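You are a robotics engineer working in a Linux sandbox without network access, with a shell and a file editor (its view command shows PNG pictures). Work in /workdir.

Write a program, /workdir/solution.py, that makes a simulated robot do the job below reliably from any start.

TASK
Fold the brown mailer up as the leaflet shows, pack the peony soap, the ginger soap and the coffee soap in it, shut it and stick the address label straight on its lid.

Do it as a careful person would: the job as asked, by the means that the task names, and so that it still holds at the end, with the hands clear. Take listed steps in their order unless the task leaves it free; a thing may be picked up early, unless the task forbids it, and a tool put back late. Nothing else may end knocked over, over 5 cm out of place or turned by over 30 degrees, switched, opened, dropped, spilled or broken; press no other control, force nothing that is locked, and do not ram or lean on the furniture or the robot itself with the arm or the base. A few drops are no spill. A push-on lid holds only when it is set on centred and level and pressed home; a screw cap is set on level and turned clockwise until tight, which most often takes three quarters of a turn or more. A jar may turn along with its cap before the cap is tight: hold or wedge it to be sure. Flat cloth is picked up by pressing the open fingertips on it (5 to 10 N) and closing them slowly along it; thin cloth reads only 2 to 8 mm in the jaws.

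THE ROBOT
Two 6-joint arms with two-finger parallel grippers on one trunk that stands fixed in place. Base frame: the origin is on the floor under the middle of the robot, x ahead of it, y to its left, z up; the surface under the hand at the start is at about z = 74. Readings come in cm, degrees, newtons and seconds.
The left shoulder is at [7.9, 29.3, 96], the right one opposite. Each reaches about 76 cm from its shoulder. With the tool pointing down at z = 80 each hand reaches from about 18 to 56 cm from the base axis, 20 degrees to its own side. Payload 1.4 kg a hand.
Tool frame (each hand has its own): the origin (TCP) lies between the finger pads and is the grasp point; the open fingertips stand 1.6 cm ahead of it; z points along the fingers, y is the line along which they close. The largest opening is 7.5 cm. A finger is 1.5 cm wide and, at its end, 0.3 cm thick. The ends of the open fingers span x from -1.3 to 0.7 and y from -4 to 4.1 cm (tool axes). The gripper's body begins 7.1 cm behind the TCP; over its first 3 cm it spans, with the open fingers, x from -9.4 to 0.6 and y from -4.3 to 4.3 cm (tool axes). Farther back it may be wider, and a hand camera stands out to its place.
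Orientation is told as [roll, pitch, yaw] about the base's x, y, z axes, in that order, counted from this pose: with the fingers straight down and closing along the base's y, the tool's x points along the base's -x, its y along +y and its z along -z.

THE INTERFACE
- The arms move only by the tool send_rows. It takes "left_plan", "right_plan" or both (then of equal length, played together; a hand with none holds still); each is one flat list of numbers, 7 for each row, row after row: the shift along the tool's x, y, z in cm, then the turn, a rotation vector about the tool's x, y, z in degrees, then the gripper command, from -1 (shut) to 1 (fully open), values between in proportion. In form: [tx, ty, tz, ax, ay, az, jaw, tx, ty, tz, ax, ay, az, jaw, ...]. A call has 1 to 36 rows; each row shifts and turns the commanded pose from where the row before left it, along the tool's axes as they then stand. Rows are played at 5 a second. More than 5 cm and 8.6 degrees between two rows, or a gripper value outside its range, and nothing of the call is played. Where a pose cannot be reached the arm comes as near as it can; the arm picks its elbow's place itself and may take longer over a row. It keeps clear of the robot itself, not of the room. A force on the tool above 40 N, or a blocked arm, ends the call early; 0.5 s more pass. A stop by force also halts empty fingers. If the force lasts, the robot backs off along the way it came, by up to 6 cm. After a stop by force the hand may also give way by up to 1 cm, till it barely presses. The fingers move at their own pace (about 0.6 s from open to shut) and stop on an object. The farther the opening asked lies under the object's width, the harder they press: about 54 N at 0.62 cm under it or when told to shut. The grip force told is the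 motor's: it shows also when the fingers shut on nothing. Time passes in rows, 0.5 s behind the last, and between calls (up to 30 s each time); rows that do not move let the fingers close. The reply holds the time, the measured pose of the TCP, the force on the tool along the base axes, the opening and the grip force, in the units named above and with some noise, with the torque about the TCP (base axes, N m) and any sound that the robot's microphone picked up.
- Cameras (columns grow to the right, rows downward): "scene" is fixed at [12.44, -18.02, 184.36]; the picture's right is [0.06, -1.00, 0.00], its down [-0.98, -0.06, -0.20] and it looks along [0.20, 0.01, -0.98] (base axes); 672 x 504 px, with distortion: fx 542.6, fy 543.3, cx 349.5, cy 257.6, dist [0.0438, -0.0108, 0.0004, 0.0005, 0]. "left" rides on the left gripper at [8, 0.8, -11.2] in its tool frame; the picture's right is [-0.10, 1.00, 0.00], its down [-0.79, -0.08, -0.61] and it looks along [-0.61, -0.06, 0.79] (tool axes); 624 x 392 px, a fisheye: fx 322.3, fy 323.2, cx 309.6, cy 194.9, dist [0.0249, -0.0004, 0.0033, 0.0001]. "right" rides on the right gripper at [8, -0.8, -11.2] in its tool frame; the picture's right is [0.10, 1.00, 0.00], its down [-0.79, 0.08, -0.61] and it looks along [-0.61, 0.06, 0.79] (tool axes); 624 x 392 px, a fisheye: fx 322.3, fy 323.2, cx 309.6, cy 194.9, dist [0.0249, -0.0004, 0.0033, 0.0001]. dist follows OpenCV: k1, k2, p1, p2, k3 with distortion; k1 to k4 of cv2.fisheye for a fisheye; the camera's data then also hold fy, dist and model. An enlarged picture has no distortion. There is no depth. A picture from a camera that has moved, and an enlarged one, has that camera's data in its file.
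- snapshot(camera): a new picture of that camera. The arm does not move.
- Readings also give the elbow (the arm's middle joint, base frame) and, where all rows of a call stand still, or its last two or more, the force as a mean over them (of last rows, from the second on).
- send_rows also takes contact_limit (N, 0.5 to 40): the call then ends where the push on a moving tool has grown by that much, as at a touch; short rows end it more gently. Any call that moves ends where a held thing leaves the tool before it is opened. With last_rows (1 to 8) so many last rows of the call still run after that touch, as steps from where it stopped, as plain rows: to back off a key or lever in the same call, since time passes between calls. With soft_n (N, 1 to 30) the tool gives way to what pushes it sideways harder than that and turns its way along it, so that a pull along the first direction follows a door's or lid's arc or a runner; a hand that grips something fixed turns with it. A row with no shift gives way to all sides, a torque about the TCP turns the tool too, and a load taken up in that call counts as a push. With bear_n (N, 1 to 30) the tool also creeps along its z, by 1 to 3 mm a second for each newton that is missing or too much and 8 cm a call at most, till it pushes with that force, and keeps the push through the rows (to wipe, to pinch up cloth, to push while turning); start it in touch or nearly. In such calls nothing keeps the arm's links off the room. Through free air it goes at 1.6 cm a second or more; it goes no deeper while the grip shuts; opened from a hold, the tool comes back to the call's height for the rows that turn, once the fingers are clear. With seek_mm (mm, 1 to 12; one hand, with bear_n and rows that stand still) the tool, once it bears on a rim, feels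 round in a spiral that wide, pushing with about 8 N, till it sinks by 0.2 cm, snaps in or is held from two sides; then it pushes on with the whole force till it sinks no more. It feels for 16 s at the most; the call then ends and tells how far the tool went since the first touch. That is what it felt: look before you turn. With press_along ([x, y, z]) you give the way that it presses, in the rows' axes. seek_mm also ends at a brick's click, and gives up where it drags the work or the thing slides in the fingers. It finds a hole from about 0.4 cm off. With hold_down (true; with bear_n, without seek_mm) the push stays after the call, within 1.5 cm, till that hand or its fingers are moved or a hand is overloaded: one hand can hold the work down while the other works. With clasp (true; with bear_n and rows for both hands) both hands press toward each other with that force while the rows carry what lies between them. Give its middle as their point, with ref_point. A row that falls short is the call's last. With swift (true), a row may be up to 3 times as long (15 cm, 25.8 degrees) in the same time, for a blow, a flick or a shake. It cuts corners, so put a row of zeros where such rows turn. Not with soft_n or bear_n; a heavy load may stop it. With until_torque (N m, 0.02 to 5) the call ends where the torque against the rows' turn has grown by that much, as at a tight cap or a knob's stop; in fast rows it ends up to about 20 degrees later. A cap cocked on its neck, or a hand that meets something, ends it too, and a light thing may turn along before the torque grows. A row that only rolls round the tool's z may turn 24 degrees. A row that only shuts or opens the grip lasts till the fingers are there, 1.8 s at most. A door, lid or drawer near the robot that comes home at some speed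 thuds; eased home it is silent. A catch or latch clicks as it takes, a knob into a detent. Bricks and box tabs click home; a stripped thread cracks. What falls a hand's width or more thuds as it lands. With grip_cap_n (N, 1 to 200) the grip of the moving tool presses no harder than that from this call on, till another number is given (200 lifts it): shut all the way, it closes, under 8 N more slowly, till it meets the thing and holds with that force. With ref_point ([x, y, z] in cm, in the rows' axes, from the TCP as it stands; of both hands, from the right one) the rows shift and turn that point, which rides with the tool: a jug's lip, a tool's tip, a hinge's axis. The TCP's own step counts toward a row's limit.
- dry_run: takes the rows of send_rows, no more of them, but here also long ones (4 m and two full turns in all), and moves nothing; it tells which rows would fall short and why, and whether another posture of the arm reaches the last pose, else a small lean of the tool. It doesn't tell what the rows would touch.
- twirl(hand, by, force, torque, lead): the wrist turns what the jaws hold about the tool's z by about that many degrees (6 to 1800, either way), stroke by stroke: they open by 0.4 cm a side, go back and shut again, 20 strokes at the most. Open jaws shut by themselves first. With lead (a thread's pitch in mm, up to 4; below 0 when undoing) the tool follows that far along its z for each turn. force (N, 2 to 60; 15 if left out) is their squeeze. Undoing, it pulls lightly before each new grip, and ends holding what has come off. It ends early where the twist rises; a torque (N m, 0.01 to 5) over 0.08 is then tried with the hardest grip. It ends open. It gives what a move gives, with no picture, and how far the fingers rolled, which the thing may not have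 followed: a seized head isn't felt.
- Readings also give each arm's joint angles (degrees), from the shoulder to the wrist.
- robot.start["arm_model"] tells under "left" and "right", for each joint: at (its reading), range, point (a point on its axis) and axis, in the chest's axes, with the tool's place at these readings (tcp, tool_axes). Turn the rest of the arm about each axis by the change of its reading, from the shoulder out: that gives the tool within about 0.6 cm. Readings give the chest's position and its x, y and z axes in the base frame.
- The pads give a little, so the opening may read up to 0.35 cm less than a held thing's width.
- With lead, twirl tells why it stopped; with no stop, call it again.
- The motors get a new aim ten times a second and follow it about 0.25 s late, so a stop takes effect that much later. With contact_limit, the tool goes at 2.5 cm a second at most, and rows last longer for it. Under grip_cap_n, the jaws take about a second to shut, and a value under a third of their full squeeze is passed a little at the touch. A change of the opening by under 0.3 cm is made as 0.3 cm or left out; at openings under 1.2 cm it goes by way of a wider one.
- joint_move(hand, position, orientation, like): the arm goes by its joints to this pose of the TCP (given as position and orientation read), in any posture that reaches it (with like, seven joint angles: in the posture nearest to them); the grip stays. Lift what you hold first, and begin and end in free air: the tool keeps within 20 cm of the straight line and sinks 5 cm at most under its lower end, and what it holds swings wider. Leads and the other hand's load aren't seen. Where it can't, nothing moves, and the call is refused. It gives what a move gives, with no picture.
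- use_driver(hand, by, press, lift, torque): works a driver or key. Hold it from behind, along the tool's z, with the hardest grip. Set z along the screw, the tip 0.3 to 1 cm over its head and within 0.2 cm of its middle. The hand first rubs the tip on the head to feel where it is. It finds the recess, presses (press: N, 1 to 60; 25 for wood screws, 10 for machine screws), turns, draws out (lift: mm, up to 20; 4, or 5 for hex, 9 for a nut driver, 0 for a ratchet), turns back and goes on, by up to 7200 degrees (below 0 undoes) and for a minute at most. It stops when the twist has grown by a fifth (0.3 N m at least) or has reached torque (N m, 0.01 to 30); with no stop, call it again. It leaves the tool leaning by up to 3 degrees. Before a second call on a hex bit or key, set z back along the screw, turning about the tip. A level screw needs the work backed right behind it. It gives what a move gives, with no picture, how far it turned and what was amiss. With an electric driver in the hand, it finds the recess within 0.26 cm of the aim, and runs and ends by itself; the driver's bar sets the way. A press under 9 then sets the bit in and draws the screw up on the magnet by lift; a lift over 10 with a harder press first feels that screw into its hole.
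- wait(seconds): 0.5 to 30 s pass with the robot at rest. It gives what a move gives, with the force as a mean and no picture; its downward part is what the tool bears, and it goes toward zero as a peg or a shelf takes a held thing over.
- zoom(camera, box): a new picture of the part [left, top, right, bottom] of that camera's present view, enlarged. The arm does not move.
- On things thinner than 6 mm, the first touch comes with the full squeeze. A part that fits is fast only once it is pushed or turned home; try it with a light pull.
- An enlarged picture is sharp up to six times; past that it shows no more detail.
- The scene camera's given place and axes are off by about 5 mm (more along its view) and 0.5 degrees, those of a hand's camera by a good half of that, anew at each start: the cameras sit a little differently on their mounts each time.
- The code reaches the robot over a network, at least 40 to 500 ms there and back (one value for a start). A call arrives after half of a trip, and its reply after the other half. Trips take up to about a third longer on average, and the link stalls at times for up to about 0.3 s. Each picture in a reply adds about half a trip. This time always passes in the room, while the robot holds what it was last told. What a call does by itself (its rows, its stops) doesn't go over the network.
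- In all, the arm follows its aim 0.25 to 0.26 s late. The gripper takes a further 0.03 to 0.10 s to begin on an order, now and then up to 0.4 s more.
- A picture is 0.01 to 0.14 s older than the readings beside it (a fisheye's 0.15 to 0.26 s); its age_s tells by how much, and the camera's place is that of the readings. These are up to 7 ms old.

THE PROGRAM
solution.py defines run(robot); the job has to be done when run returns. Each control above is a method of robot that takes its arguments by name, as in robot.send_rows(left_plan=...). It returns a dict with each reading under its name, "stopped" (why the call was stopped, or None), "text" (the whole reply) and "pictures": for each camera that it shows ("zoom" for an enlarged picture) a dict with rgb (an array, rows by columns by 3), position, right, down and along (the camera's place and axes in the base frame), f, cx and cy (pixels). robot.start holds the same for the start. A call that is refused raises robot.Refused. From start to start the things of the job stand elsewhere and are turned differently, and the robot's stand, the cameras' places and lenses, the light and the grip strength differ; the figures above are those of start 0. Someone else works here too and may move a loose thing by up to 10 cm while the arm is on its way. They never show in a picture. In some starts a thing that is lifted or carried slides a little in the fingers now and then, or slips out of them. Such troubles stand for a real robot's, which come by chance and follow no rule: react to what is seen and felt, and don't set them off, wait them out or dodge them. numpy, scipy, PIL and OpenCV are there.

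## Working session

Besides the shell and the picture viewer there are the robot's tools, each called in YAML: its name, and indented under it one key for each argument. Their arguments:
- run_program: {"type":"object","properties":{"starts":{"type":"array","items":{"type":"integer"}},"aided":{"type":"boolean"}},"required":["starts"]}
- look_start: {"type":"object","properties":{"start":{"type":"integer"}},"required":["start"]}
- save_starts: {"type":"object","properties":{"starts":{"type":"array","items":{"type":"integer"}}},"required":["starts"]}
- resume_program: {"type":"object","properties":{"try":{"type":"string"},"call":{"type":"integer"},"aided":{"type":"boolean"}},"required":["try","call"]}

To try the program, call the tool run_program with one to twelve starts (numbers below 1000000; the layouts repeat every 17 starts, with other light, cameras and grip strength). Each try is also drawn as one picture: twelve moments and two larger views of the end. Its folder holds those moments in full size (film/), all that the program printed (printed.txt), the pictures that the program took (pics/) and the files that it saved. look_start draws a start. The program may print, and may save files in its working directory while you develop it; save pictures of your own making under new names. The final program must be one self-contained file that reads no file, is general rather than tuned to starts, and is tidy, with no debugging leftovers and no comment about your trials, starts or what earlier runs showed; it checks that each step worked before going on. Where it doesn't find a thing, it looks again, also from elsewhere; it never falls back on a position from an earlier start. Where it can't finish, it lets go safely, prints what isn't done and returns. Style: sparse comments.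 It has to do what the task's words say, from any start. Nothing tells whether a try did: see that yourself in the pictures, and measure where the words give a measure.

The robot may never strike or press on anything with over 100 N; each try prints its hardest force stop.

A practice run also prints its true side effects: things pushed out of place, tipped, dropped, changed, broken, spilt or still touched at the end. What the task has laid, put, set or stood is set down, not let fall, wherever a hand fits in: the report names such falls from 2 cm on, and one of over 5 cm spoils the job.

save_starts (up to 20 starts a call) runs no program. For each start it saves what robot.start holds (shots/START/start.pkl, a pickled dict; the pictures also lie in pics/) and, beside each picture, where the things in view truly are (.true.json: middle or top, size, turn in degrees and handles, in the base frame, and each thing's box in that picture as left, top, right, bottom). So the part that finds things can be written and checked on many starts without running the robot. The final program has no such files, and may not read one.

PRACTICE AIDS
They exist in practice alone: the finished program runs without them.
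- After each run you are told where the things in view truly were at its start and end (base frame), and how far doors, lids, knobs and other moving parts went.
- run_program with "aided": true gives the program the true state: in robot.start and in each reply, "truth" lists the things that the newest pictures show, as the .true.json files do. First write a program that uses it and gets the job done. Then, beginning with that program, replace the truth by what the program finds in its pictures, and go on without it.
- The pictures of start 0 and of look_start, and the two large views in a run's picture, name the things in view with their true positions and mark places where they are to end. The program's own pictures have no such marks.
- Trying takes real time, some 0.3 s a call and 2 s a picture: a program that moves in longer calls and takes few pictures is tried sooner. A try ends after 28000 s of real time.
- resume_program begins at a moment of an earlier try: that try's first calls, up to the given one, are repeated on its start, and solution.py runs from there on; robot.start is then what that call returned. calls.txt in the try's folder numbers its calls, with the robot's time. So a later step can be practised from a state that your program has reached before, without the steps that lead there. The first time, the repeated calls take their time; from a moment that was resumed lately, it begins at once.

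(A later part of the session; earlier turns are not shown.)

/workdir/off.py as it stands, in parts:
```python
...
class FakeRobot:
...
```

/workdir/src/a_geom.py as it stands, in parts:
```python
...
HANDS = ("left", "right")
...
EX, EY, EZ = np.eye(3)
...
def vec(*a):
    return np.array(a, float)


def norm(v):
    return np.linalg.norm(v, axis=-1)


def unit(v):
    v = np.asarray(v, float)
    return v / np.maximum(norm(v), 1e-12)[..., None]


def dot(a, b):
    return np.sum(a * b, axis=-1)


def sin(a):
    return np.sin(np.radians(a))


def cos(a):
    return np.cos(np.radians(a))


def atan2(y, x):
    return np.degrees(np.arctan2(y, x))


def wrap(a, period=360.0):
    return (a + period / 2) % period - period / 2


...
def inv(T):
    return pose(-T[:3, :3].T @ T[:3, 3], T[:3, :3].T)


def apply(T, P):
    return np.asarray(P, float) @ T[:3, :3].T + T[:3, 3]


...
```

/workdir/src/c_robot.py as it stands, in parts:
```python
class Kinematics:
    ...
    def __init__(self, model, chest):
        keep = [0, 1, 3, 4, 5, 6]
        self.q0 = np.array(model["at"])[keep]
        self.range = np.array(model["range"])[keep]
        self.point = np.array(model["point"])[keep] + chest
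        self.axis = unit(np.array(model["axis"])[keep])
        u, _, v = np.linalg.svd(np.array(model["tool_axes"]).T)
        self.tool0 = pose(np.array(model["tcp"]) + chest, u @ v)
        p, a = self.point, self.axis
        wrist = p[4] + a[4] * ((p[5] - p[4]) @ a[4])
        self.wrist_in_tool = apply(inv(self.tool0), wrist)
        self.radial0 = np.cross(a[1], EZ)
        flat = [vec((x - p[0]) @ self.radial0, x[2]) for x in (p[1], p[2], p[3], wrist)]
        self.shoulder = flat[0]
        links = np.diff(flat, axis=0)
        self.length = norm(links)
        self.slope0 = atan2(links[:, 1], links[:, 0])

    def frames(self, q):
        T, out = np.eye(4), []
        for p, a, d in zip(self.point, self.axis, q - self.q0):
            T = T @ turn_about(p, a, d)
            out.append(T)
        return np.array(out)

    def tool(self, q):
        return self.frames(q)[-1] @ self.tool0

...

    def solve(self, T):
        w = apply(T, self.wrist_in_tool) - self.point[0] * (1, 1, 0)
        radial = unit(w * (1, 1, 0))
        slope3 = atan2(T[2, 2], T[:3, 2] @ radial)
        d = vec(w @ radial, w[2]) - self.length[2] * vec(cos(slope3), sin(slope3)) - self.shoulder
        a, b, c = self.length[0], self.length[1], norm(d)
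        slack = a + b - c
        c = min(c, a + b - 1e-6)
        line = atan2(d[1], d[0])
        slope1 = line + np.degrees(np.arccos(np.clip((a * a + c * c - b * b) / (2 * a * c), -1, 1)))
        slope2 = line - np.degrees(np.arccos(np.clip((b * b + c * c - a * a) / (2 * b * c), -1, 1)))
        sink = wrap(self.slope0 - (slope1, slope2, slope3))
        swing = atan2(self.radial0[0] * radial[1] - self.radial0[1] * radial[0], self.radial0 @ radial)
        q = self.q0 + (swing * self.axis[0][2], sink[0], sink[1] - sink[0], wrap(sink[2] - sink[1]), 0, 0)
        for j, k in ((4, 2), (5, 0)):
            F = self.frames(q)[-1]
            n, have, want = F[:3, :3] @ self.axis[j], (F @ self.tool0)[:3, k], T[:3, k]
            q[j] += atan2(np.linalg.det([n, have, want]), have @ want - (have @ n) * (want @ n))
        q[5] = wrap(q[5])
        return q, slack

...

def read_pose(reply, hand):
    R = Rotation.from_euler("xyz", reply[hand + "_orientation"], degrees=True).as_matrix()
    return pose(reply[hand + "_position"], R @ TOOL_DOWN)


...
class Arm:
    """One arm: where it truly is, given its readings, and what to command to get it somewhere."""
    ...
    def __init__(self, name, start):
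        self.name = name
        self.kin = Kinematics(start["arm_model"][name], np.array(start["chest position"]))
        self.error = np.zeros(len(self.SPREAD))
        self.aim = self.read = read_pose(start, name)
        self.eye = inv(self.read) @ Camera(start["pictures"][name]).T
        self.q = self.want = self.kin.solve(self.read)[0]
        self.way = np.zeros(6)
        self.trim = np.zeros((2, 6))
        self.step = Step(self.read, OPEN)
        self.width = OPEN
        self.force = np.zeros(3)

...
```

View /workdir/start0/pics/000_scene.png

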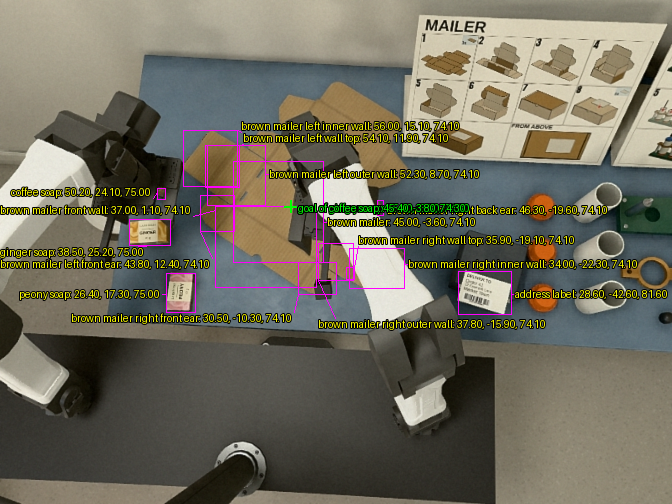

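```bash
cd /workdir && cat exp/e38.py off.py maps.py dry.py t6.py; python3 t6.py; ls runs/073_start0 runs/073_start0/pics
```

```text
SURVEY=[touch((40,19,93),tilted(-90,28,-10),7.5),touch((42,34,93),tilted(-85,26,5),7.5),touch((40,46,92),tilted(-70,28,35),7.5)]
def run(robot):
    t0=_time.time()
    J=Job(Counted(robot));out={}
    out['start']=robot.start
    for k,step in enumerate(SURVEY):
        J.arms.move({h:step.mirrored(SIDE[h]) for h in HANDS},rest=3)
        for h in HANDS:
            out[k,h]=(robot.snapshot(camera=h),J.arms[h].aim)
    out['scene']=robot.snapshot(camera='scene')
    pickle.dump(out,open('survey.pkl','wb'))
    print('wall %.0f %.0f'%(t0%10000,_time.time()%10000))
import glob,pickle
for _f in sorted(glob.glob('/workdir/src/[a-y]_*.py'))+['/workdir/dev.py']: exec(compile(open(_f).read(),_f,'exec'))
class FakeRobot:
    def __init__(s,i): s.start=pickle.load(open(f'/workdir/shots/{i}/start.pkl','rb'))
exec(open('/workdir/off.py').read())
import json
EDGE={0:19.6,1:25.8,2:24.5,3:29.5,4:30,5:22.5,6:29,7:25.3,8:30.5,9:20,10:25.5,11:24.5,12:20,13:31,14:34,15:24.5,16:20.7}
def things(i):
    out={}
    for f in sorted(glob.glob(f'/workdir/shots/{i}/pics/*.true.json')):
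        d=json.load(open(f))
        for t in d['things']: out[t['name']+('' if 'soap' in t['name'] or 'label' in t['name'] or 'mailer' in t['name'] else str(t['centre']))]=t
    return out
if __name__=='__main__':
  ims=[];k=3
  for i in range(17):
    im=np.full((80*k,130*k,3),255,np.uint8);px=lambda P:np.int32(np.c_[(60-P[:,1])*k,(90-P[:,0])*k])
    for x in range(10,90,10): cv2.polylines(im,[px(np.array([[x,60],[x,-70]]))],0,(225,225,225))
    for y in range(-70,60,10): cv2.polylines(im,[px(np.array([[10,y],[90,y]]))],0,(225,225,225) if y else (170,170,170))
    cv2.polylines(im,[px(np.array([[EDGE[i],60],[EDGE[i],-70]]))],0,(255,0,0),2)
    T=things(i)
    for n,t in T.items():
        if n=='brown mailer':
            B=on_table(*t['centre'][:2],t['yaw']+90)
            for p in PANELS.values(): cv2.polylines(im,[px(apply(B,[(x,y,0) for x,y in p[3]]))],1,(30,90,160))
        elif 'mailer' not in n:
            B=on_table(*t['centre'][:2],t['yaw']);a,b=t['size'][0]/2,t['size'][1]/2
            cv2.polylines(im,[px(apply(B,[(a,b,0),(-a,b,0),(-a,-b,0),(a,-b,0)]))],1,(200,0,200) if 'soap' in n else (0,150,0) if 'label' in n else (0,0,0))
    cv2.putText(im,str(i),(4,18),0,.6,(0,0,0),2);cv2.rectangle(im,(0,0),(130*k-1,80*k-1),0);ims.append(im)
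  ims+=[ims[0]*0]*3
  cv2.imwrite('pics/maps.png',np.vstack([np.hstack(ims[r*4:r*4+4]) for r in range(5)]))
# offline dry run: python3 dry.py exp/x.py checkpoint ; checks reach and clearance of every move
import sys
exec(open('/workdir/off.py').read());exec(open('/workdir/exp/h.py').read())
from scipy.spatial import ConvexHull
PTS={}
for n,p in PANELS.items():
    o=np.array(p[3]);g=np.mgrid[o[:,0].min():o[:,0].max()+.01:.5,o[:,1].min():o[:,1].max()+.01:.5].reshape(2,-1).T
    g=g[[cv2.pointPolygonTest(np.float32(o),tuple(x),False)>=0 for x in g]]
    e=np.vstack([np.linspace(a,b,int(norm(b-a)/.25)+2) for a,b in zip(o,np.roll(o,-1,0))])
    g=np.vstack([g,e]);PTS[n]=np.c_[g,np.full(len(g),CARD/2)]
PN=['tipA','rootA','tipB','rootB','body','wrist','stick','cam']
def clearance(T,w,hand,angles,skip=()):
    F=fold(angles);out={}
    for pn,part in zip(PN,hand_parts(hand,max(w,0))):
        eq=ConvexHull(part).equations
        out['table',pn]=apply(T,part)[:,2].min()
        for n in NAMES:
            if n in skip: continue
            P=apply(inv(T)@F[n],PTS[n]);out[n,pn]=(P@eq[:,:3].T+eq[:,3]).max(1).min()-CARD/2
    return out
def draw(items,angles,path,k=9):
    ims=[];F=fold(angles)
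    for V in (np.array([[0,-1,0],[-1,0,0]]),np.array([[0,-1,0],[0,0,-1]]),np.array([[1,0,0],[0,0,-1]])):
        im=np.full((46*k,56*k,3),255,np.uint8);c=vec(28,26 if V[1,0] else 40);px=lambda P:np.int32((P@V.T+c)*k)
        for n in NAMES: cv2.polylines(im,[px(apply(F[n],[(x,y,CARD/2) for x,y in PANELS[n][3]]))],1,(30,90,160))
        for (T,w,h),col in zip(items,[(200,0,0),(0,140,0),(0,0,200),(0,0,0)]*3):
            for p in hand_parts(h,w): cv2.polylines(im,[cv2.convexHull(px(apply(T,p)))],1,col)
        ims.append(im)
    cv2.imwrite(path,np.hstack(ims))
DIRS=unit(np.random.RandomState(0).randn(3000,3))
def hand_gap(P):
    hi=np.array([(p@DIRS.T).max(0) for p in P[0]]);lo=np.array([(p@DIRS.T).min(0) for p in P[1]])
    return (lo[None]-hi[:,None]).max(2).min()
def dry_play(s,steps,**o):
    J=JOB[0];line=[];s.sounds+=' click click'
    for h,st in steps.items():
        a=s[h];rows=a.rows(st);m=min(a.margin(x.T) for x in st);worst={}
        for x in st[::max(1,len(st)//8)]+st[-1:]:
            for k,v in clearance(inv(J.place)@x.T,x.opening,h,J.angles).items():
                if v<(1.0 if not k[1].startswith('tip') else -.1) and not (k[0]=='table' and v>.3): worst[k]=min(v,worst.get(k,9))
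        a.aim,a.step,a.want,a.way=rows[-1];a.read=a.reading_for(a.step.T,0.);a.q=a.kin.solve(a.read)[0];a.width=max(a.step.opening,0)
        line.append(f"{h[0]} n{len(st)} m{m:.0f}"+('!!' if m<3 else '')+' '+' '.join(f'{short(k[0]) if k[0]!="table" else "TAB"}/{k[1]}:{v:.1f}' for k,v in sorted(worst.items(),key=lambda kv:kv[1])[:5]))
    P=[np.vstack([apply(s[h].goal,p) for p in hand_parts(h,s[h].width)]) for h in HANDS]
    d=hand_gap([[apply(s[h].goal,p) for p in hand_parts(h,s[h].width)] for h in HANDS])
    print('   ',' | '.join(line),f'hands {d:.1f}' if d<5 else '');return True
JOB=[None];DRY=True
if __name__=='__main__':
    Arms.play=dry_play;Arms.settle=lambda *a,**k:None;Arms.wait=lambda *a:None;Job.look=lambda *a,**k:[]
    def _m(J,hand,name,angles,*a):
        J.angles[own(hand,name)]=v={'left inner':25,'front':28,'left back ear':23}[name] if max(angles)<50 else 91;return v
    def _l(J,*a,shapes=(),**k):
        if len(shapes)>1 and 'front' in shapes[0]: J.angles.update(shapes[22])
        return []
    Job.look=_l
    Job.measure=_m
    def begin(r):
        J=Job.__new__(Job);J.__dict__.update(load('/workdir/runs/'+sys.argv[2]));JOB[0]=J
        for a in J.arms.arm.values():
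            if a.trim.ndim==1: a.trim=np.zeros((2,6));a.step=Step(a.__dict__.pop('goal'),a.jaw)
        class R:
            truth=[];n=0
            def snapshot(s,**k): pass
            def zoom(s,**k): pass
        J.robot=R();return J,True
    def ckpt(*a): pass
    def S(J,tag,*a,**k): print(tag)
    exec(open(sys.argv[1]).read());run(None)
exec(open('/workdir/off.py').read())
import json,glob
for n in range(17):
    st=pickle.load(open(f'shots/{n}/start.pkl','rb'));T={}
    for f in glob.glob(f'shots/{n}/pics/*.true.json'):
        d=json.load(open(f));d=d.get('things',d) if isinstance(d,dict) else d
        for t in d: T[t['name']]=t
    l=T.get('address label');m=T['brown mailer']
    soaps=[(*T[k]['centre'][:2],T[k]['yaw']) for k in T if 'soap' in k]
    if not l: print(n,'no label',soaps);continue
    L=on_table(*l['centre'][:2],l['yaw']+90);A={h:Arm(h,st) for h in HANDS}
    out=[]
    for lean in (50,60,70,80):
        out.append([round(A['right'].margin(L@touch((-2,0,7.6),tilted(y,lean,0)).T)) for y in (90,-90)])
    side=[round(A['left'].margin(L@touch((-2,3.5,7.6),rot(EZ,h)@tilted(0,75,-90)).T)) for h in (0,30,45)]
    print(n,l['centre'][:2],l['yaw']+90,out,side,'| M',m['centre'][:2],m['yaw']+90,soaps)
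0 [28.6, -42.6] -14.0 [[-13, 1], [-171, -4], [-182, -168], [-192, -129]] [-36, 30, 25] | M [45.0, -3.6] -30.0 [(26.4, 17.3, 1.0), (38.5, 25.2, -83.0), (50.2, 24.1, 161.0)]
1 [48.2, -31.2] -25.0 [[38, 9], [32, 12], [21, 0], [-5, -158]] [-421, -1, 35] | M [46.1, -0.1] -1.0 [(30.3, 29.5, -85.0), (38.9, 29.1, -59.0), (65.8, 25.4, 155.0)]
2 [38.8, -21.5] 0.0 [[14, 3], [8, -3], [-7, -142], [-147, -117]] [41, 22, 20] | M [51.0, 20.3] 249.0 [(29.4, 47.1, 10.0), (42.0, 44.5, -93.0), (52.7, 40.6, 83.0)]
3 [38.8, -25.7] -8.0 [[13, 1], [7, -5], [-6, -137], [-146, -113]] [35, 31, 27] | M [41.8, 7.2] -12.0 [(40.3, 41.7, -148.0), (63.7, 36.7, 29.0), (35.3, 30.9, -54.0)]
4 [54.9, -25.2] 0.0 [[38, 28], [37, 28], [15, 11], [-6, -10]] [-83, 34, 28] | M [42.6, 8.1] 18.0 [(34.9, 39.2, -101.0), (45.6, 38.6, 83.0), (60.7, 37.3, -105.0)]
5 [30.2, -21.9] -6.0 [[8, -11], [5, -169], [3, -177], [-10, -188]] [35, 14, 12] | M [31.9, 12.1] -10.0 [(26.1, 45.3, 140.0), (38.4, 46.3, -93.0), (53.7, 38.0, -147.0)]
6 [44.0, -31.9] -4.0 [[16, 15], [10, 9], [-170, -168], [-144, -142]] [7, 31, 26] | M [44.6, 1.8] -11.0 [(36.8, 26.9, -116.0), (47.1, 33.7, -72.0), (57.7, 28.0, -156.0)]
7 [32.9, -31.5] -16.0 [[0, -12], [-5, -170], [-156, -181], [-122, -191]] [35, 33, 28] | M [41.6, 1.4] 4.0 [(32.1, 31.6, -152.0), (64.1, 34.7, 90.0), (45.1, 31.7, -13.0)]
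8 [44.3, -26.5] -19.0 [[31, 8], [25, 9], [18, -10], [-11, -146]] [-67, 39, 33] | M [39.4, 5.7] -9.0 [(44.2, 40.5, 66.0), (57.9, 41.8, -166.0), (57.9, 31.6, -27.0)]
9 [43.1, -24.7] -37.0 [[41, -25], [31, -24], [22, -18], [13, -2]] [-467, 31, 41] | M [30.9, 1.0] 3.0 [(27.5, 32.4, -133.0), (39.4, 35.6, -137.0), (51.0, 26.0, 31.0)]
10 [38.6, -40.0] 4.0 [[4, 19], [-1, 14], [-150, 7], [-122, -159]] [3, 26, 20] | M [37.3, -3.3] -17.0 [(35.1, 31.4, -165.0), (59.8, 26.1, -124.0), (49.0, 29.2, -1.0)]
11 [36.9, -25.9] -17.0 [[17, -1], [12, -7], [9, -137], [-21, -112]] [27, 35, 27] | M [41.2, 9.8] 20.0 [(31.4, 40.9, 93.0), (40.7, 41.7, -159.0), (52.2, 36.3, 139.0)]
12 [38.3, -39.4] 22.0 [[-17, 34], [-15, 30], [-9, 23], [-158, 15]] [30, 19, 10] | M [38.4, 1.1] -18.0 [(57.4, 18.6, -162.0), (27.5, 31.8, -122.0), (41.7, 30.3, 89.0)]
13 [50.8, -28.0] 20.0 [[16, 40], [18, 34], [3, 17], [-21, -6]] [36, 25, 19] | M [42.4, 3.3] 15.0 [(66.4, 29.5, 13.0), (53.5, 40.2, 91.0), (34.2, 31.4, -123.0)]
14 [43.8, -19.2] -33.0 [[41, -30], [31, -29], [21, -24], [12, -8]] [-318, 31, 42] | M [46.9, 9.3] 23.0 [(70.5, 37.5, 160.0), (57.1, 38.4, 2.0), (46.6, 37.9, -8.0)]
15 [36.0, -26.1] -5.0 [[6, -5], [0, -161], [-163, -110], [-130, -96]] [41, 27, 24] | M [44.3, 7.0] 21.0 [(31.3, 34.3, -138.0), (48.1, 38.3, -103.0), (59.6, 33.8, 108.0)]
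16 [43.5, -31.3] -5.0 [[15, 13], [9, 7], [-14, -165], [-143, -138]] [11, 32, 27] | M [30.5, -0.2] 10.0 [(24.8, 36.3, 98.0), (34.5, 35.4, 77.0), (53.5, 26.9, 57.0)]
runs/073_start0:
calls.txt
film
film.png
log.pkl
pics
printed.txt
solution.py
survey.pkl

runs/073_start0/pics:
000_left.json
000_left.png
000_right.json
000_right.png
000_scene.json
000_scene.png
002_left.json
002_left.png
003_right.json
003_right.png
006_left.json
006_left.png
007_right.json
007_right.png
009_left.json
009_left.png
010_right.json
010_right.png
011_scene.json
011_scene.png
```

```bash
cd /workdir && python3 maps.py && cat mont.py && python3 mont.py pics/sv.png 4 480 $(for s in 2 5; do for f in 000_scene 000_left 002_left 006_left 009_left 003_right 007_right 010_right; do echo runs/073_start$s/pics/$f.png; done; done)
```

```text
import sys,glob
from PIL import Image,ImageDraw
def mont(fs,out,cols=3,w=None):
    ims=[Image.open(f).convert('RGB') for f in fs]
    if w: ims=[i.resize((w,int(i.height*w/i.width)),Image.LANCZOS) for i in ims]
    W=max(i.width for i in ims);H=max(i.height for i in ims)
    M=Image.new('RGB',(W*min(cols,len(ims)),H*((len(ims)+cols-1)//cols)))
    for j,(i,f) in enumerate(zip(ims,fs)):
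        ImageDraw.Draw(i).text((3,3),f.split('/')[-1],fill=(255,255,0))
        M.paste(i,((j%cols)*W,(j//cols)*H))
    M.save(out)
if __name__=='__main__':
    a=sys.argv[1:]
    mont(a[3:],a[0],int(a[1]),int(a[2]) or None)Traceback (most recent call last):
  File "/workdir/mont.py", line 14, in <module>
    mont(a[3:],a[0],int(a[1]),int(a[2]) or None)
    ~~~~^^^^^^^^^^^^^^^^^^^^^^^^^^^^^^^^^^^^^^^^
  File "/workdir/mont.py", line 4, in mont
    ims=[Image.open(f).convert('RGB') for f in fs]
         ~~~~~~~~~~^^^
    fp = builtins.open(filename, "rb")
FileNotFoundError: [Errno 2] No such file or directory: 'runs/073_start2/pics/009_left.png'
```

View /workdir/pics/sv.png

```text
The path /workdir/pics/sv.png does not exist. Please provide a valid path.
```

View /workdir/pics/maps.png

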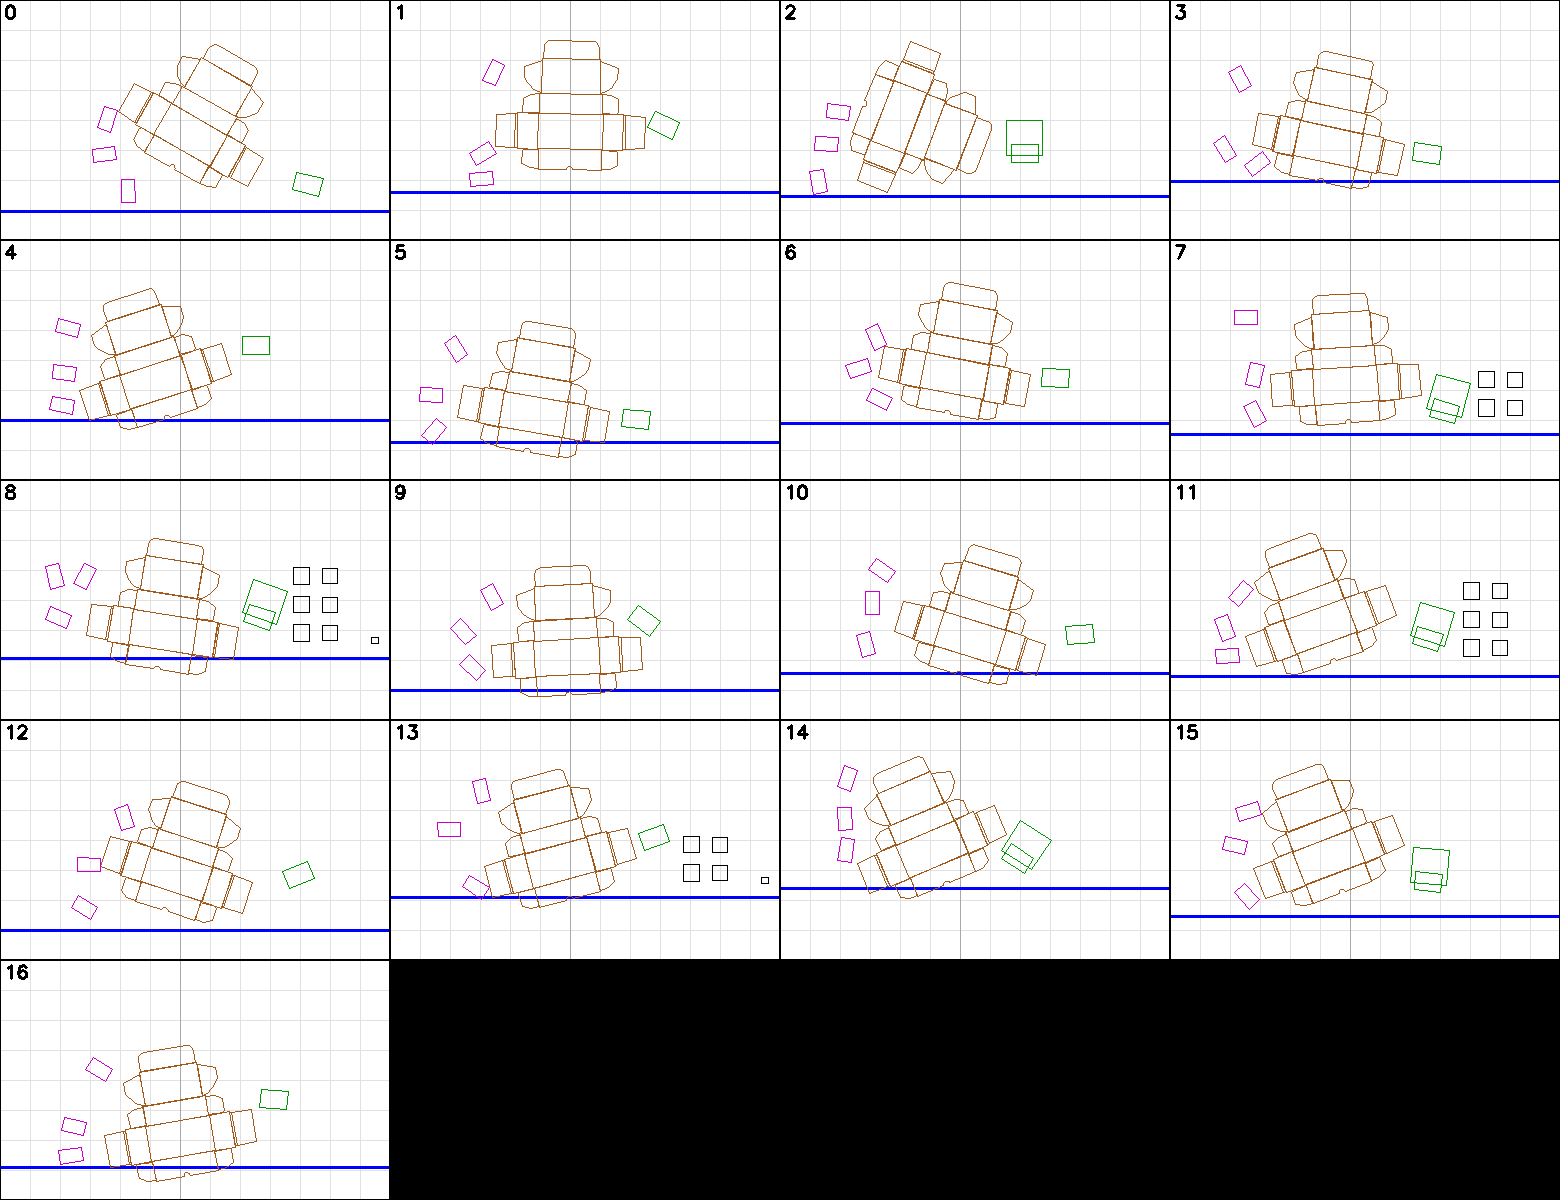

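```bash
cd /workdir && python3 mont.py pics/sv.png 4 480 $(for s in 2 5; do ls runs/073_start$s/pics/000_scene.png runs/073_start$s/pics/0*_left.png | grep -v 000_left; ls runs/073_start$s/pics/0*_right.png; done)
```

```text
(no output)
```

View /workdir/pics/sv.png

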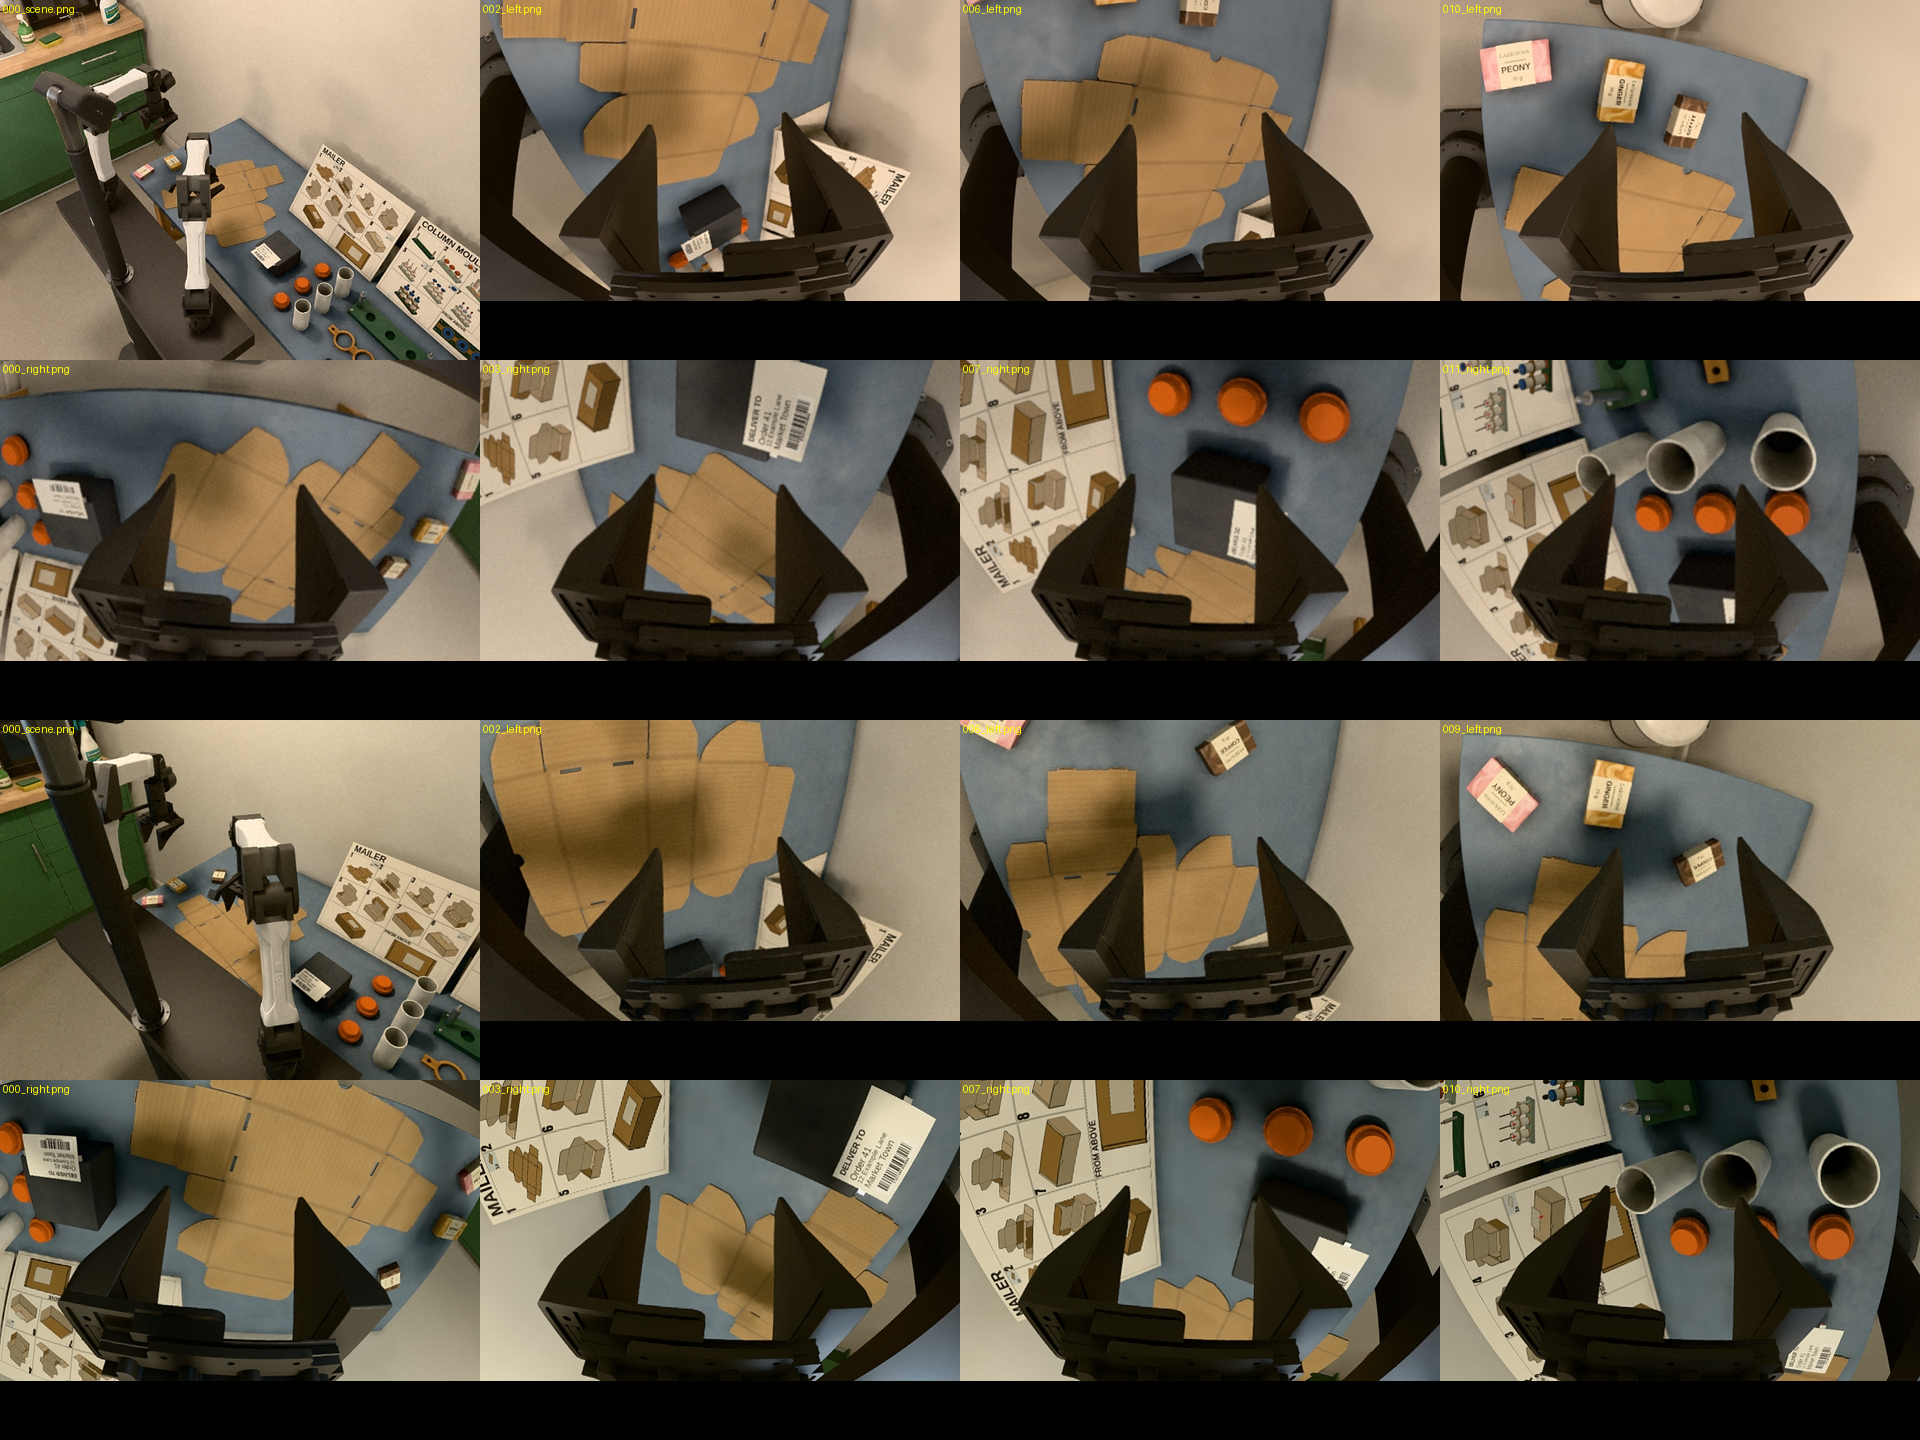

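```bash
cd /workdir && cat t9.py; time python3 t9.py; python3 - <<'E'
exec(open('off.py').read())
st=FakeRobot(0).start
for h in HANDS:
    a=Arm(h,st);print(a.kin.range.T,a.kin.length,a.kin.shoulder,a.kin.point[0],a.kin.wrist_in_tool)
print([ (i,np.round(FakeRobot(i).start['chest position'],1).tolist()) for i in range(17)])
E
```

```text
exec(open('/workdir/off.py').read())
st=pickle.load(open('shots/10/start.pkl','rb'));K=Arm('left',st).kin
def rolled(hinge,outward,R,a):
    hinge,outward=vec(*hinge,CARD),vec(*outward,0);return touch(hinge,rot(np.cross(outward,EZ),a)@R,6,-np.sign(R[:,1]@outward)).T
F=lambda name,a,edge,out,R,d,**k:pushing(fold({**k,name:a})[name],edge,out,R,np.sign(R[:,1]@vec(*out,0)),d).T
OPS={
'pryside':[[rolled((0,INNER_Y),(0,1),tilted(0,l,0),a) for a in(0,58)] for l in(10,18,26)],
'pryear':[[rolled((8.6,EAR_Y),(0,1),tilted(0,l,0),a) for a in(0,53)] for l in(15,22,28)],
'pryfront':[[rolled((-HALF_X,6),(-1,0),tilted(-90,l,-90),a) for a in(0,46)] for l in(12,20,27)],
'bear':[[F('left back ear',a,(8.7,EAR_END),(0,1),tilted(0,30,-50),1.6) for a in(20,90,168)]+[touch((1,5.5,0),tilted(0,5,0),5).T,touch((3.8,5.5,0),tilted(0,5,0),5).T]],
'front':[[F('front',a,(-12.65,6.5),(-1,0),rot(EY,-l)@tilted(-90,27,-90),1.8) for a in(20,90,170)] for l in(20,30)],
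'fear':[[on_front(88,5.5,4.3).T,on_front(88,5.5,9).T]+[touch(p,tilted(0,12,-90),0).T for p in((-9,14,4),(-9,14,9),(-4,7,4))]],
'raise':[[on_back_ear(a,b).T for a,b in((0,0),(0,29),(29,58),(58,58),(58,87))]+[lifted(on_back_ear(58,58),5*EZ).T]],
'roll':[[at_side(25.8,6,45,12,0).T,at_side(25.1,1.5,45,12,0).T,at_side(8.8,8.2,45,38,4.5).T,at_side(6.2,6.1,15,41,5).T]],
'lock':[[astride_side(1.7,1).T,lifted(astride_side(1.7,1),8*EZ).T]],
'wing':[[backed(on_wing(0,3.5),6).T,on_wing(0,0).T,on_wing(125,0).T,astride_wing(60,60).T,astride_wing(178,60).T]],
'tuck':[[on_tuck(0,0).T,on_tuck(74,0).T,astride_corner(0,39,5).T,astride_corner(4,116,-12).T,astride_corner(66,116,32).T]],
}
import sys
for name,opts in OPS.items():
    print(name,' (left hand; rows x=36,40,44,48; cols y=-24..18 step 6; blocks th=-20,0,20)')
    for x in (36,40,44,48):
        print('  ',' | '.join(' '.join('%3d'%max(-9,min(30,max(min(K.margin(on_table(x,y,th)@T) for T in o) for o in opts))) for y in range(-24,19,6)) for th in(-20,0,20)))
pryside  (left hand; rows x=36,40,44,48; cols y=-24..18 step 6; blocks th=-20,0,20)
    -9   5  26  28  30  30  30  30 |  -9  -9  -2  17  29  30  30  29 |  -9  -9  -9  -5   8  16  23  30
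    -9  -9  26  28  29  30  30  30 |  -9  -9  -6  17  28  29  30  30 |  -9  -9  -9  -9   5  20  27  30
    -9  -9  26  28  30  30  30  30 |  -9  -9  -9  16  27  29  30  30 |  -9  -9  -9  -9   2  17  29  30
    -9  -9   6  28  30  30  30  30 |  -9  -9  -9  12  26  28  29  30 |  -9  -9  -9  -9  -3  14  28  30
pryear  (left hand; rows x=36,40,44,48; cols y=-24..18 step 6; blocks th=-20,0,20)
    -9  -9  -9  22  30  30  30  30 |  -9  -9  -9  -9  23  30  30  30 |  -9  -9  -9  -9  -2  15  30  30
    -9  -9  -9   2  30  30  30  30 |  -9  -9  -9  -9  18  30  30  30 |  -9  -9  -9  -9  -9  10  28  30
    -9  -9  -9  -9  27  30  30  30 |  -9  -9  -9  -9  -7  30  30  30 |  -9  -9  -9  -9  -9   2  23  30
    -9  -9  -9  -9   0  30  30  30 |  -9  -9  -9  -9  -9   8  30  30 |  -9  -9  -9  -9  -9  -9  12  30
pryfront  (left hand; rows x=36,40,44,48; cols y=-24..18 step 6; blocks th=-20,0,20)
    -9  -9  -9  -9  -4   0   1   4 |  -9   2  19  21  20  18  15  12 |  29  30  30  30  30  30  25  22
    -9  -9  -9  -9  -9  -9  -7  -4 |  -9  -9   2   9  10   9   7   4 |   0  30  30  30  30  30  28  22
    -9  -9  -9  -9  -9  -9  -9  -9 |  -9  -9  -9  -9  -3  -1  -2  -4 |  -9   5  30  30  30  27  21  14
    -9  -9  -9  -9  -9  -9  -9  -9 |  -9  -9  -9  -9  -9  -9  -9  -9 |  -9  -9   0  23  22  17  12   5
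bear  (left hand; rows x=36,40,44,48; cols y=-24..18 step 6; blocks th=-20,0,20)
    -9  -9  -9  28  30  30  30  30 |  -9  -9  15  30  30  30  30  30 |  -9   0  30  30  30  30  30  30
    -9  -9  -9  -2  30  30  30  30 |  -9  -9  -9  24  30  30  30  30 |  -9  -9  15  30  30  30  30  30
    -9  -9  -9  -9  -1  26  30  27 |  -9  -9  -9  -7  24  30  30  30 |  -9  -9  -9  21  30  30  30  30
    -9  -9  -9  -9  -9  -9  -7  -9 |  -9  -9  -9  -9  -9  13  30  30 |  -9  -9  -9  -9  16  30  30  30
front  (left hand; rows x=36,40,44,48; cols y=-24..18 step 6; blocks th=-20,0,20)
    30  30  30  30  26  20  15  -4 |  30  30  30  30  24  14   7   6 |  30  30  30  30  30  20   9   1
    30  30  30  30  30  28  13  -2 |  30  30  30  30  30  21  16  15 |  30  30  30  30  30  25  15   9
    30  30  30  30  30  25  12  -1 |  30  30  30  30  30  30  25  24 |  30  30  30  30  30  30  23  17
    14  30  30  30  30  23  11   0 |  26  30  30  30  30  30  30  30 |  12  30  30  30  30  30  30  26
fear  (left hand; rows x=36,40,44,48; cols y=-24..18 step 6; blocks th=-20,0,20)
    -9  20  30  30  30  30  26  13 |   8  30  30  30  30  30  30  30 |   2  30  30  30  30  26  23  24
    -9  -7  29  30  30  30  24  12 |  -9  28  30  30  30  30  30  30 |  -9  30  30  30  30  30  30  30
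    -9  -9   0  27  30  30  22  11 |  -9   0  30  30  30  30  30  30 |  -9  16  30  30  30  30  30  30
    -9  -9  -9  -3  21  24  20  11 |  -9  -9   6  30  30  30  30  30 |  -9  -5  30  30  30  30  30  30
raise  (left hand; rows x=36,40,44,48; cols y=-24..18 step 6; blocks th=-20,0,20)
    -9  -9  -9  -9  10  26  29  30 |  -9  -9  -3  23  29  30  30  30 |  -9  14  24  30  30  30  30  25
    -9  -9  -9  -9  -9   0  16  24 |  -9  -9  -9  -4  21  27  29  30 |  -9  -9  17  25  30  30  30  30
    -9  -9  -9  -9  -9  -9  -9  -9 |  -9  -9  -9  -9  -9   3  15  20 |  -9  -9  -9  15  24  28  30  30
    -9  -9  -9  -9  -9  -9  -9  -9 |  -9  -9  -9  -9  -9  -9  -9  -9 |  -9  -9  -9  -9   0  14  22  23
roll  (left hand; rows x=36,40,44,48; cols y=-24..18 step 6; blocks th=-20,0,20)
    30  30  30  30  25  13   0  -9 |  30  30  30  26  20  19  21  18 |  20  12   7   8   7   2   1   6
    30  30  30  26  15   1  -9  -9 |  30  30  30  30  30  28  29  15 |  27  20  16  17  15  11  10  14
    -3   4   5   0  -9  -9  -9  -9 |  30  30  30  30  30  30  25  10 |  30  29  26  26  24  20  19  23
    -9  -9  -9  -9  -9  -9  -9  -9 |  30  30  30  30  30  30  20   0 |  20  30  30  30  30  29  29  30
lock  (left hand; rows x=36,40,44,48; cols y=-24..18 step 6; blocks th=-20,0,20)
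    30  30  30  30  30  30  26  25 |  30  30  30  30  30  25  18  15 |  17  30  30  30  30  27  17  10
    30  30  30  30  30  30  30  30 |  30  30  30  30  30  30  27  25 |   6  30  30  30  30  30  25  19
    30  30  30  30  30  30  30  30 |  27  30  30  30  30  30  30  30 |  -6  30  30  30  30  30  30  28
     6  30  30  30  30  30  30  30 |   6  30  30  30  30  30  30  30 |  -9  28  30  30  30  30  30  30
wing  (left hand; rows x=36,40,44,48; cols y=-24..18 step 6; blocks th=-20,0,20)
    -9   8  10   2  -7  -9  -9  -9 |  -9  -9  13  24  20  14  -5  -9 |  -9  -9  -9  -6   0   9  20   2
    -9  -9  -9  -9  -9  -9  -9  -9 |  -9  -9  14  23  20  14  -2  -9 |  -9  -9  -9  -6   6  16  20  10
    -9  -9  -9  -9  -9  -9  -9  -9 |  -9  -9   4  22  20   8  -5  -9 |  -9  -9  -9  -9  11  23  20  15
    -9  -9  -9  -9  -9  -9  -9  -9 |  -9  -9  -9  22  14   0  -9  -9 |  -9  -9  -9  -9  10  24  20  16
tuck  (left hand; rows x=36,40,44,48; cols y=-24..18 step 6; blocks th=-20,0,20)
    -9  -9  -9   1   7   6   2  -1 |  -9  -6  28  28  23  13   6   2 |  -5  30  30  30  28  17   7   0
    -9  -9  -9  -9  -9  -5  -6  -9 |  -9  -9  -2  24  25  21  14  10 |  -9  12  30  30  29  23  14   8
    -9  -9  -9  -9  -9  -9  -9  -9 |  -9  -9  -9  -9  10  13   8   2 |  -9  -9  18  30  30  26  22  16
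    -9  -9  -9  -9  -9  -9  -9  -9 |  -9  -9  -9  -9  -9  -9  -9  -9 |  -9  -9  -9  12  30  29  26  21
[[-148.  -88.    2.  -88.    2. -118.]
 [ 173.  118.  175.   88.  178.  118.]] [26.4  25.23  7.39] [ 2.   95.99] [ 6.01 29.99 91.9 ] [ -4.41   0.   -16.63]
[[-148.  -88.    2.  -88.    2. -118.]
 [ 173.  118.  175.   88.  178.  118.]] [26.4  25.22  7.4 ] [ 2.   95.99] [  6.01 -30.01  91.9 ] [ -4.4   -0.   -16.63]
[(0, [0.0, -0.0, 96.0]), (1, [0.0, -0.0, 96.0]), (2, [0.0, 0.0, 96.0]), (3, [0.0, -0.0, 96.0]), (4, [0.0, 0.0, 96.0]), (5, [0.0, 0.0, 96.0]), (6, [-0.0, -0.0, 96.0]), (7, [-0.0, -0.0, 96.0]), (8, [-0.0, 0.0, 96.0]), (9, [0.0, 0.0, 96.0]), (10, [-0.0, -0.0, 96.0]), (11, [-0.0, -0.0, 96.0]), (12, [-0.0, 0.0, 96.0]), (13, [0.0, 0.0, 96.0]), (14, [-0.0, 0.0, 96.0]), (15, [-0.0, -0.0, 96.0]), (16, [0.0, 0.0, 96.0])]
real	0m1.915s
user	0m2.009s
sys	0m0.072s
```

```bash
cd /workdir && cp -r src src_0950 && python3 - <<'E'
import re
s=open('src/c_robot.py').read()
a=s.index('        p, a = self.point, self.axis\n');b=s.index('    def frames(self, q):')
s=s[:a]+'''        p, a = self.point, self.axis
        wrist = p[4] + a[4] * ((p[5] - p[4]) @ a[4])
        self.wrist_in_tool = apply(inv(self.tool0), wrist)
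        self.shoulder = vec(norm((p[1] - p[0])[:2]), p[1][2])
        self.length = norm(np.cross(np.diff([p[1], p[2], p[3], wrist], axis=0), a[1]))
        probe = vec(0, 20, 90, 40, 90, 0)
        self.zero = self.angles(self.tool(probe))[0]
        self.sign = np.sign(wrap(self.angles(self.tool(probe + 1))[0] - self.zero))
        self.zero -= self.sign * probe

'''+s[b:]
a=s.index('    def solve(self, T):');b=s.index('def read_pose')
s=s[:a]+'''    def angles(self, T):
        """The angles between the links for one or many tool poses, and the reach that is left."""
        x, y, z = (T[..., :3, k] for k in range(3))
        w = T[..., :3, :3] @ self.wrist_in_tool + T[..., :3, 3] - self.point[0] * (1, 1, 0)
        radial = unit(w * (1, 1, 0))
        lateral = radial @ ((0, 1, 0), (-1, 0, 0), (0, 0, 0))
        slope = atan2(z[..., 2], dot(z, radial))
        a, b, c = self.length
        out, up = dot(w, radial) - c * cos(slope) - self.shoulder[0], w[..., 2] - c * sin(slope) - self.shoulder[1]
        span = np.hypot(out, up)
        upper, lower = (np.degrees(np.arccos(np.clip((u * u + span * span - v * v) / (2 * u * span), -1, 1)))
                        for u, v in ((a, b), (b, a)))
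        line = atan2(up, out)
        across = sin(slope)[..., None] * radial - cos(slope)[..., None] * EZ
        return np.stack([atan2(w[..., 1], w[..., 0]), line + upper, -upper - lower, slope - line + lower,
                         np.degrees(np.arcsin(dot(z, lateral))), atan2(dot(across, y), dot(across, x))], -1), a + b - span

    def solve(self, T):
        angles, slack = self.angles(T)
        middle = self.range.mean(axis=1)
        return middle + wrap(self.sign * (angles - self.zero) - middle), slack

    def margin(self, T):
        """Degrees to the nearest joint limit; below zero the pose is out of reach."""
        q, slack = self.solve(T)
        return np.minimum(np.minimum(q - self.range[:, 0], self.range[:, 1] - q).min(axis=-1), 10 * (slack - 0.5))


'''+s[b:]
open('src/c_robot.py','w').write(s)
E
cat > /tmp/k.py <<'E'
import time
exec(open('/workdir/off.py').read())
new=Kinematics
src=open('/workdir/src_0950/c_robot.py').read();exec(src[:src.index('def read_pose')]);old=Kinematics
for i in (0,5):
  st=FakeRobot(i).start
  for h in HANDS:
    a,b=(K(st['arm_model'][h],np.array(st['chest position'])) for K in (old,new))
    rs=np.random.RandomState(0);Q=rs.uniform([-60,-20,20,-80,20,-110],[60,70,150,80,160,110],(300,6))
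    T=np.array([a.tool(q) for q in Q]);t=time.time();qa=np.array([a.solve(x)[0] for x in T]);t1=time.time();qb=np.array([b.solve(x)[0] for x in T]);t2=time.time();qc=b.solve(T)[0];t3=time.time()
    ok=np.abs(qa-Q).max(1)<1
    print(ok.sum(),np.abs(qa-Q)[ok].max(0),np.abs(qb-Q)[ok].max(0),np.abs(qb-qc).max(),t1-t,t2-t1,t3-t2,b.shoulder,b.length,b.sign)
E
python3 /tmp/k.py
```

```text
296 [0.04 0.02 0.03 0.11 0.02 0.1 ] [0.04 0.02 0.03 0.11 0.02 0.1 ] 0.0 0.08051753044128418 0.02015209197998047 0.0002703666687011719 [ 2.   95.99] [26.4  25.23  7.39] [-1. -1. -1. -1.  1.  1.]
296 [0.16 0.04 0.09 0.42 0.09 0.36] [0.15 0.04 0.09 0.42 0.08 0.36] 0.0 0.07679462432861328 0.019316673278808594 0.0002601146697998047 [ 2.   95.99] [26.4  25.22  7.4 ] [ 1. -1. -1. -1. -1. -1.]
296 [0.05 0.04 0.08 0.12 0.03 0.11] [0.04 0.03 0.07 0.1  0.03 0.09] 0.0 0.08030986785888672 0.01908254623413086 0.00032210350036621094 [ 2. 96.] [26.4  25.23  7.4 ] [-1. -1. -1. -1.  1.  1.]
296 [0.16 0.16 0.35 0.3  0.11 0.26] [0.17 0.15 0.32 0.33 0.11 0.27] 0.0 0.07927393913269043 0.020415067672729492 0.0002810955047607422 [ 2. 96.] [26.4  25.22  7.4 ] [ 1. -1. -1. -1. -1. -1.]
```

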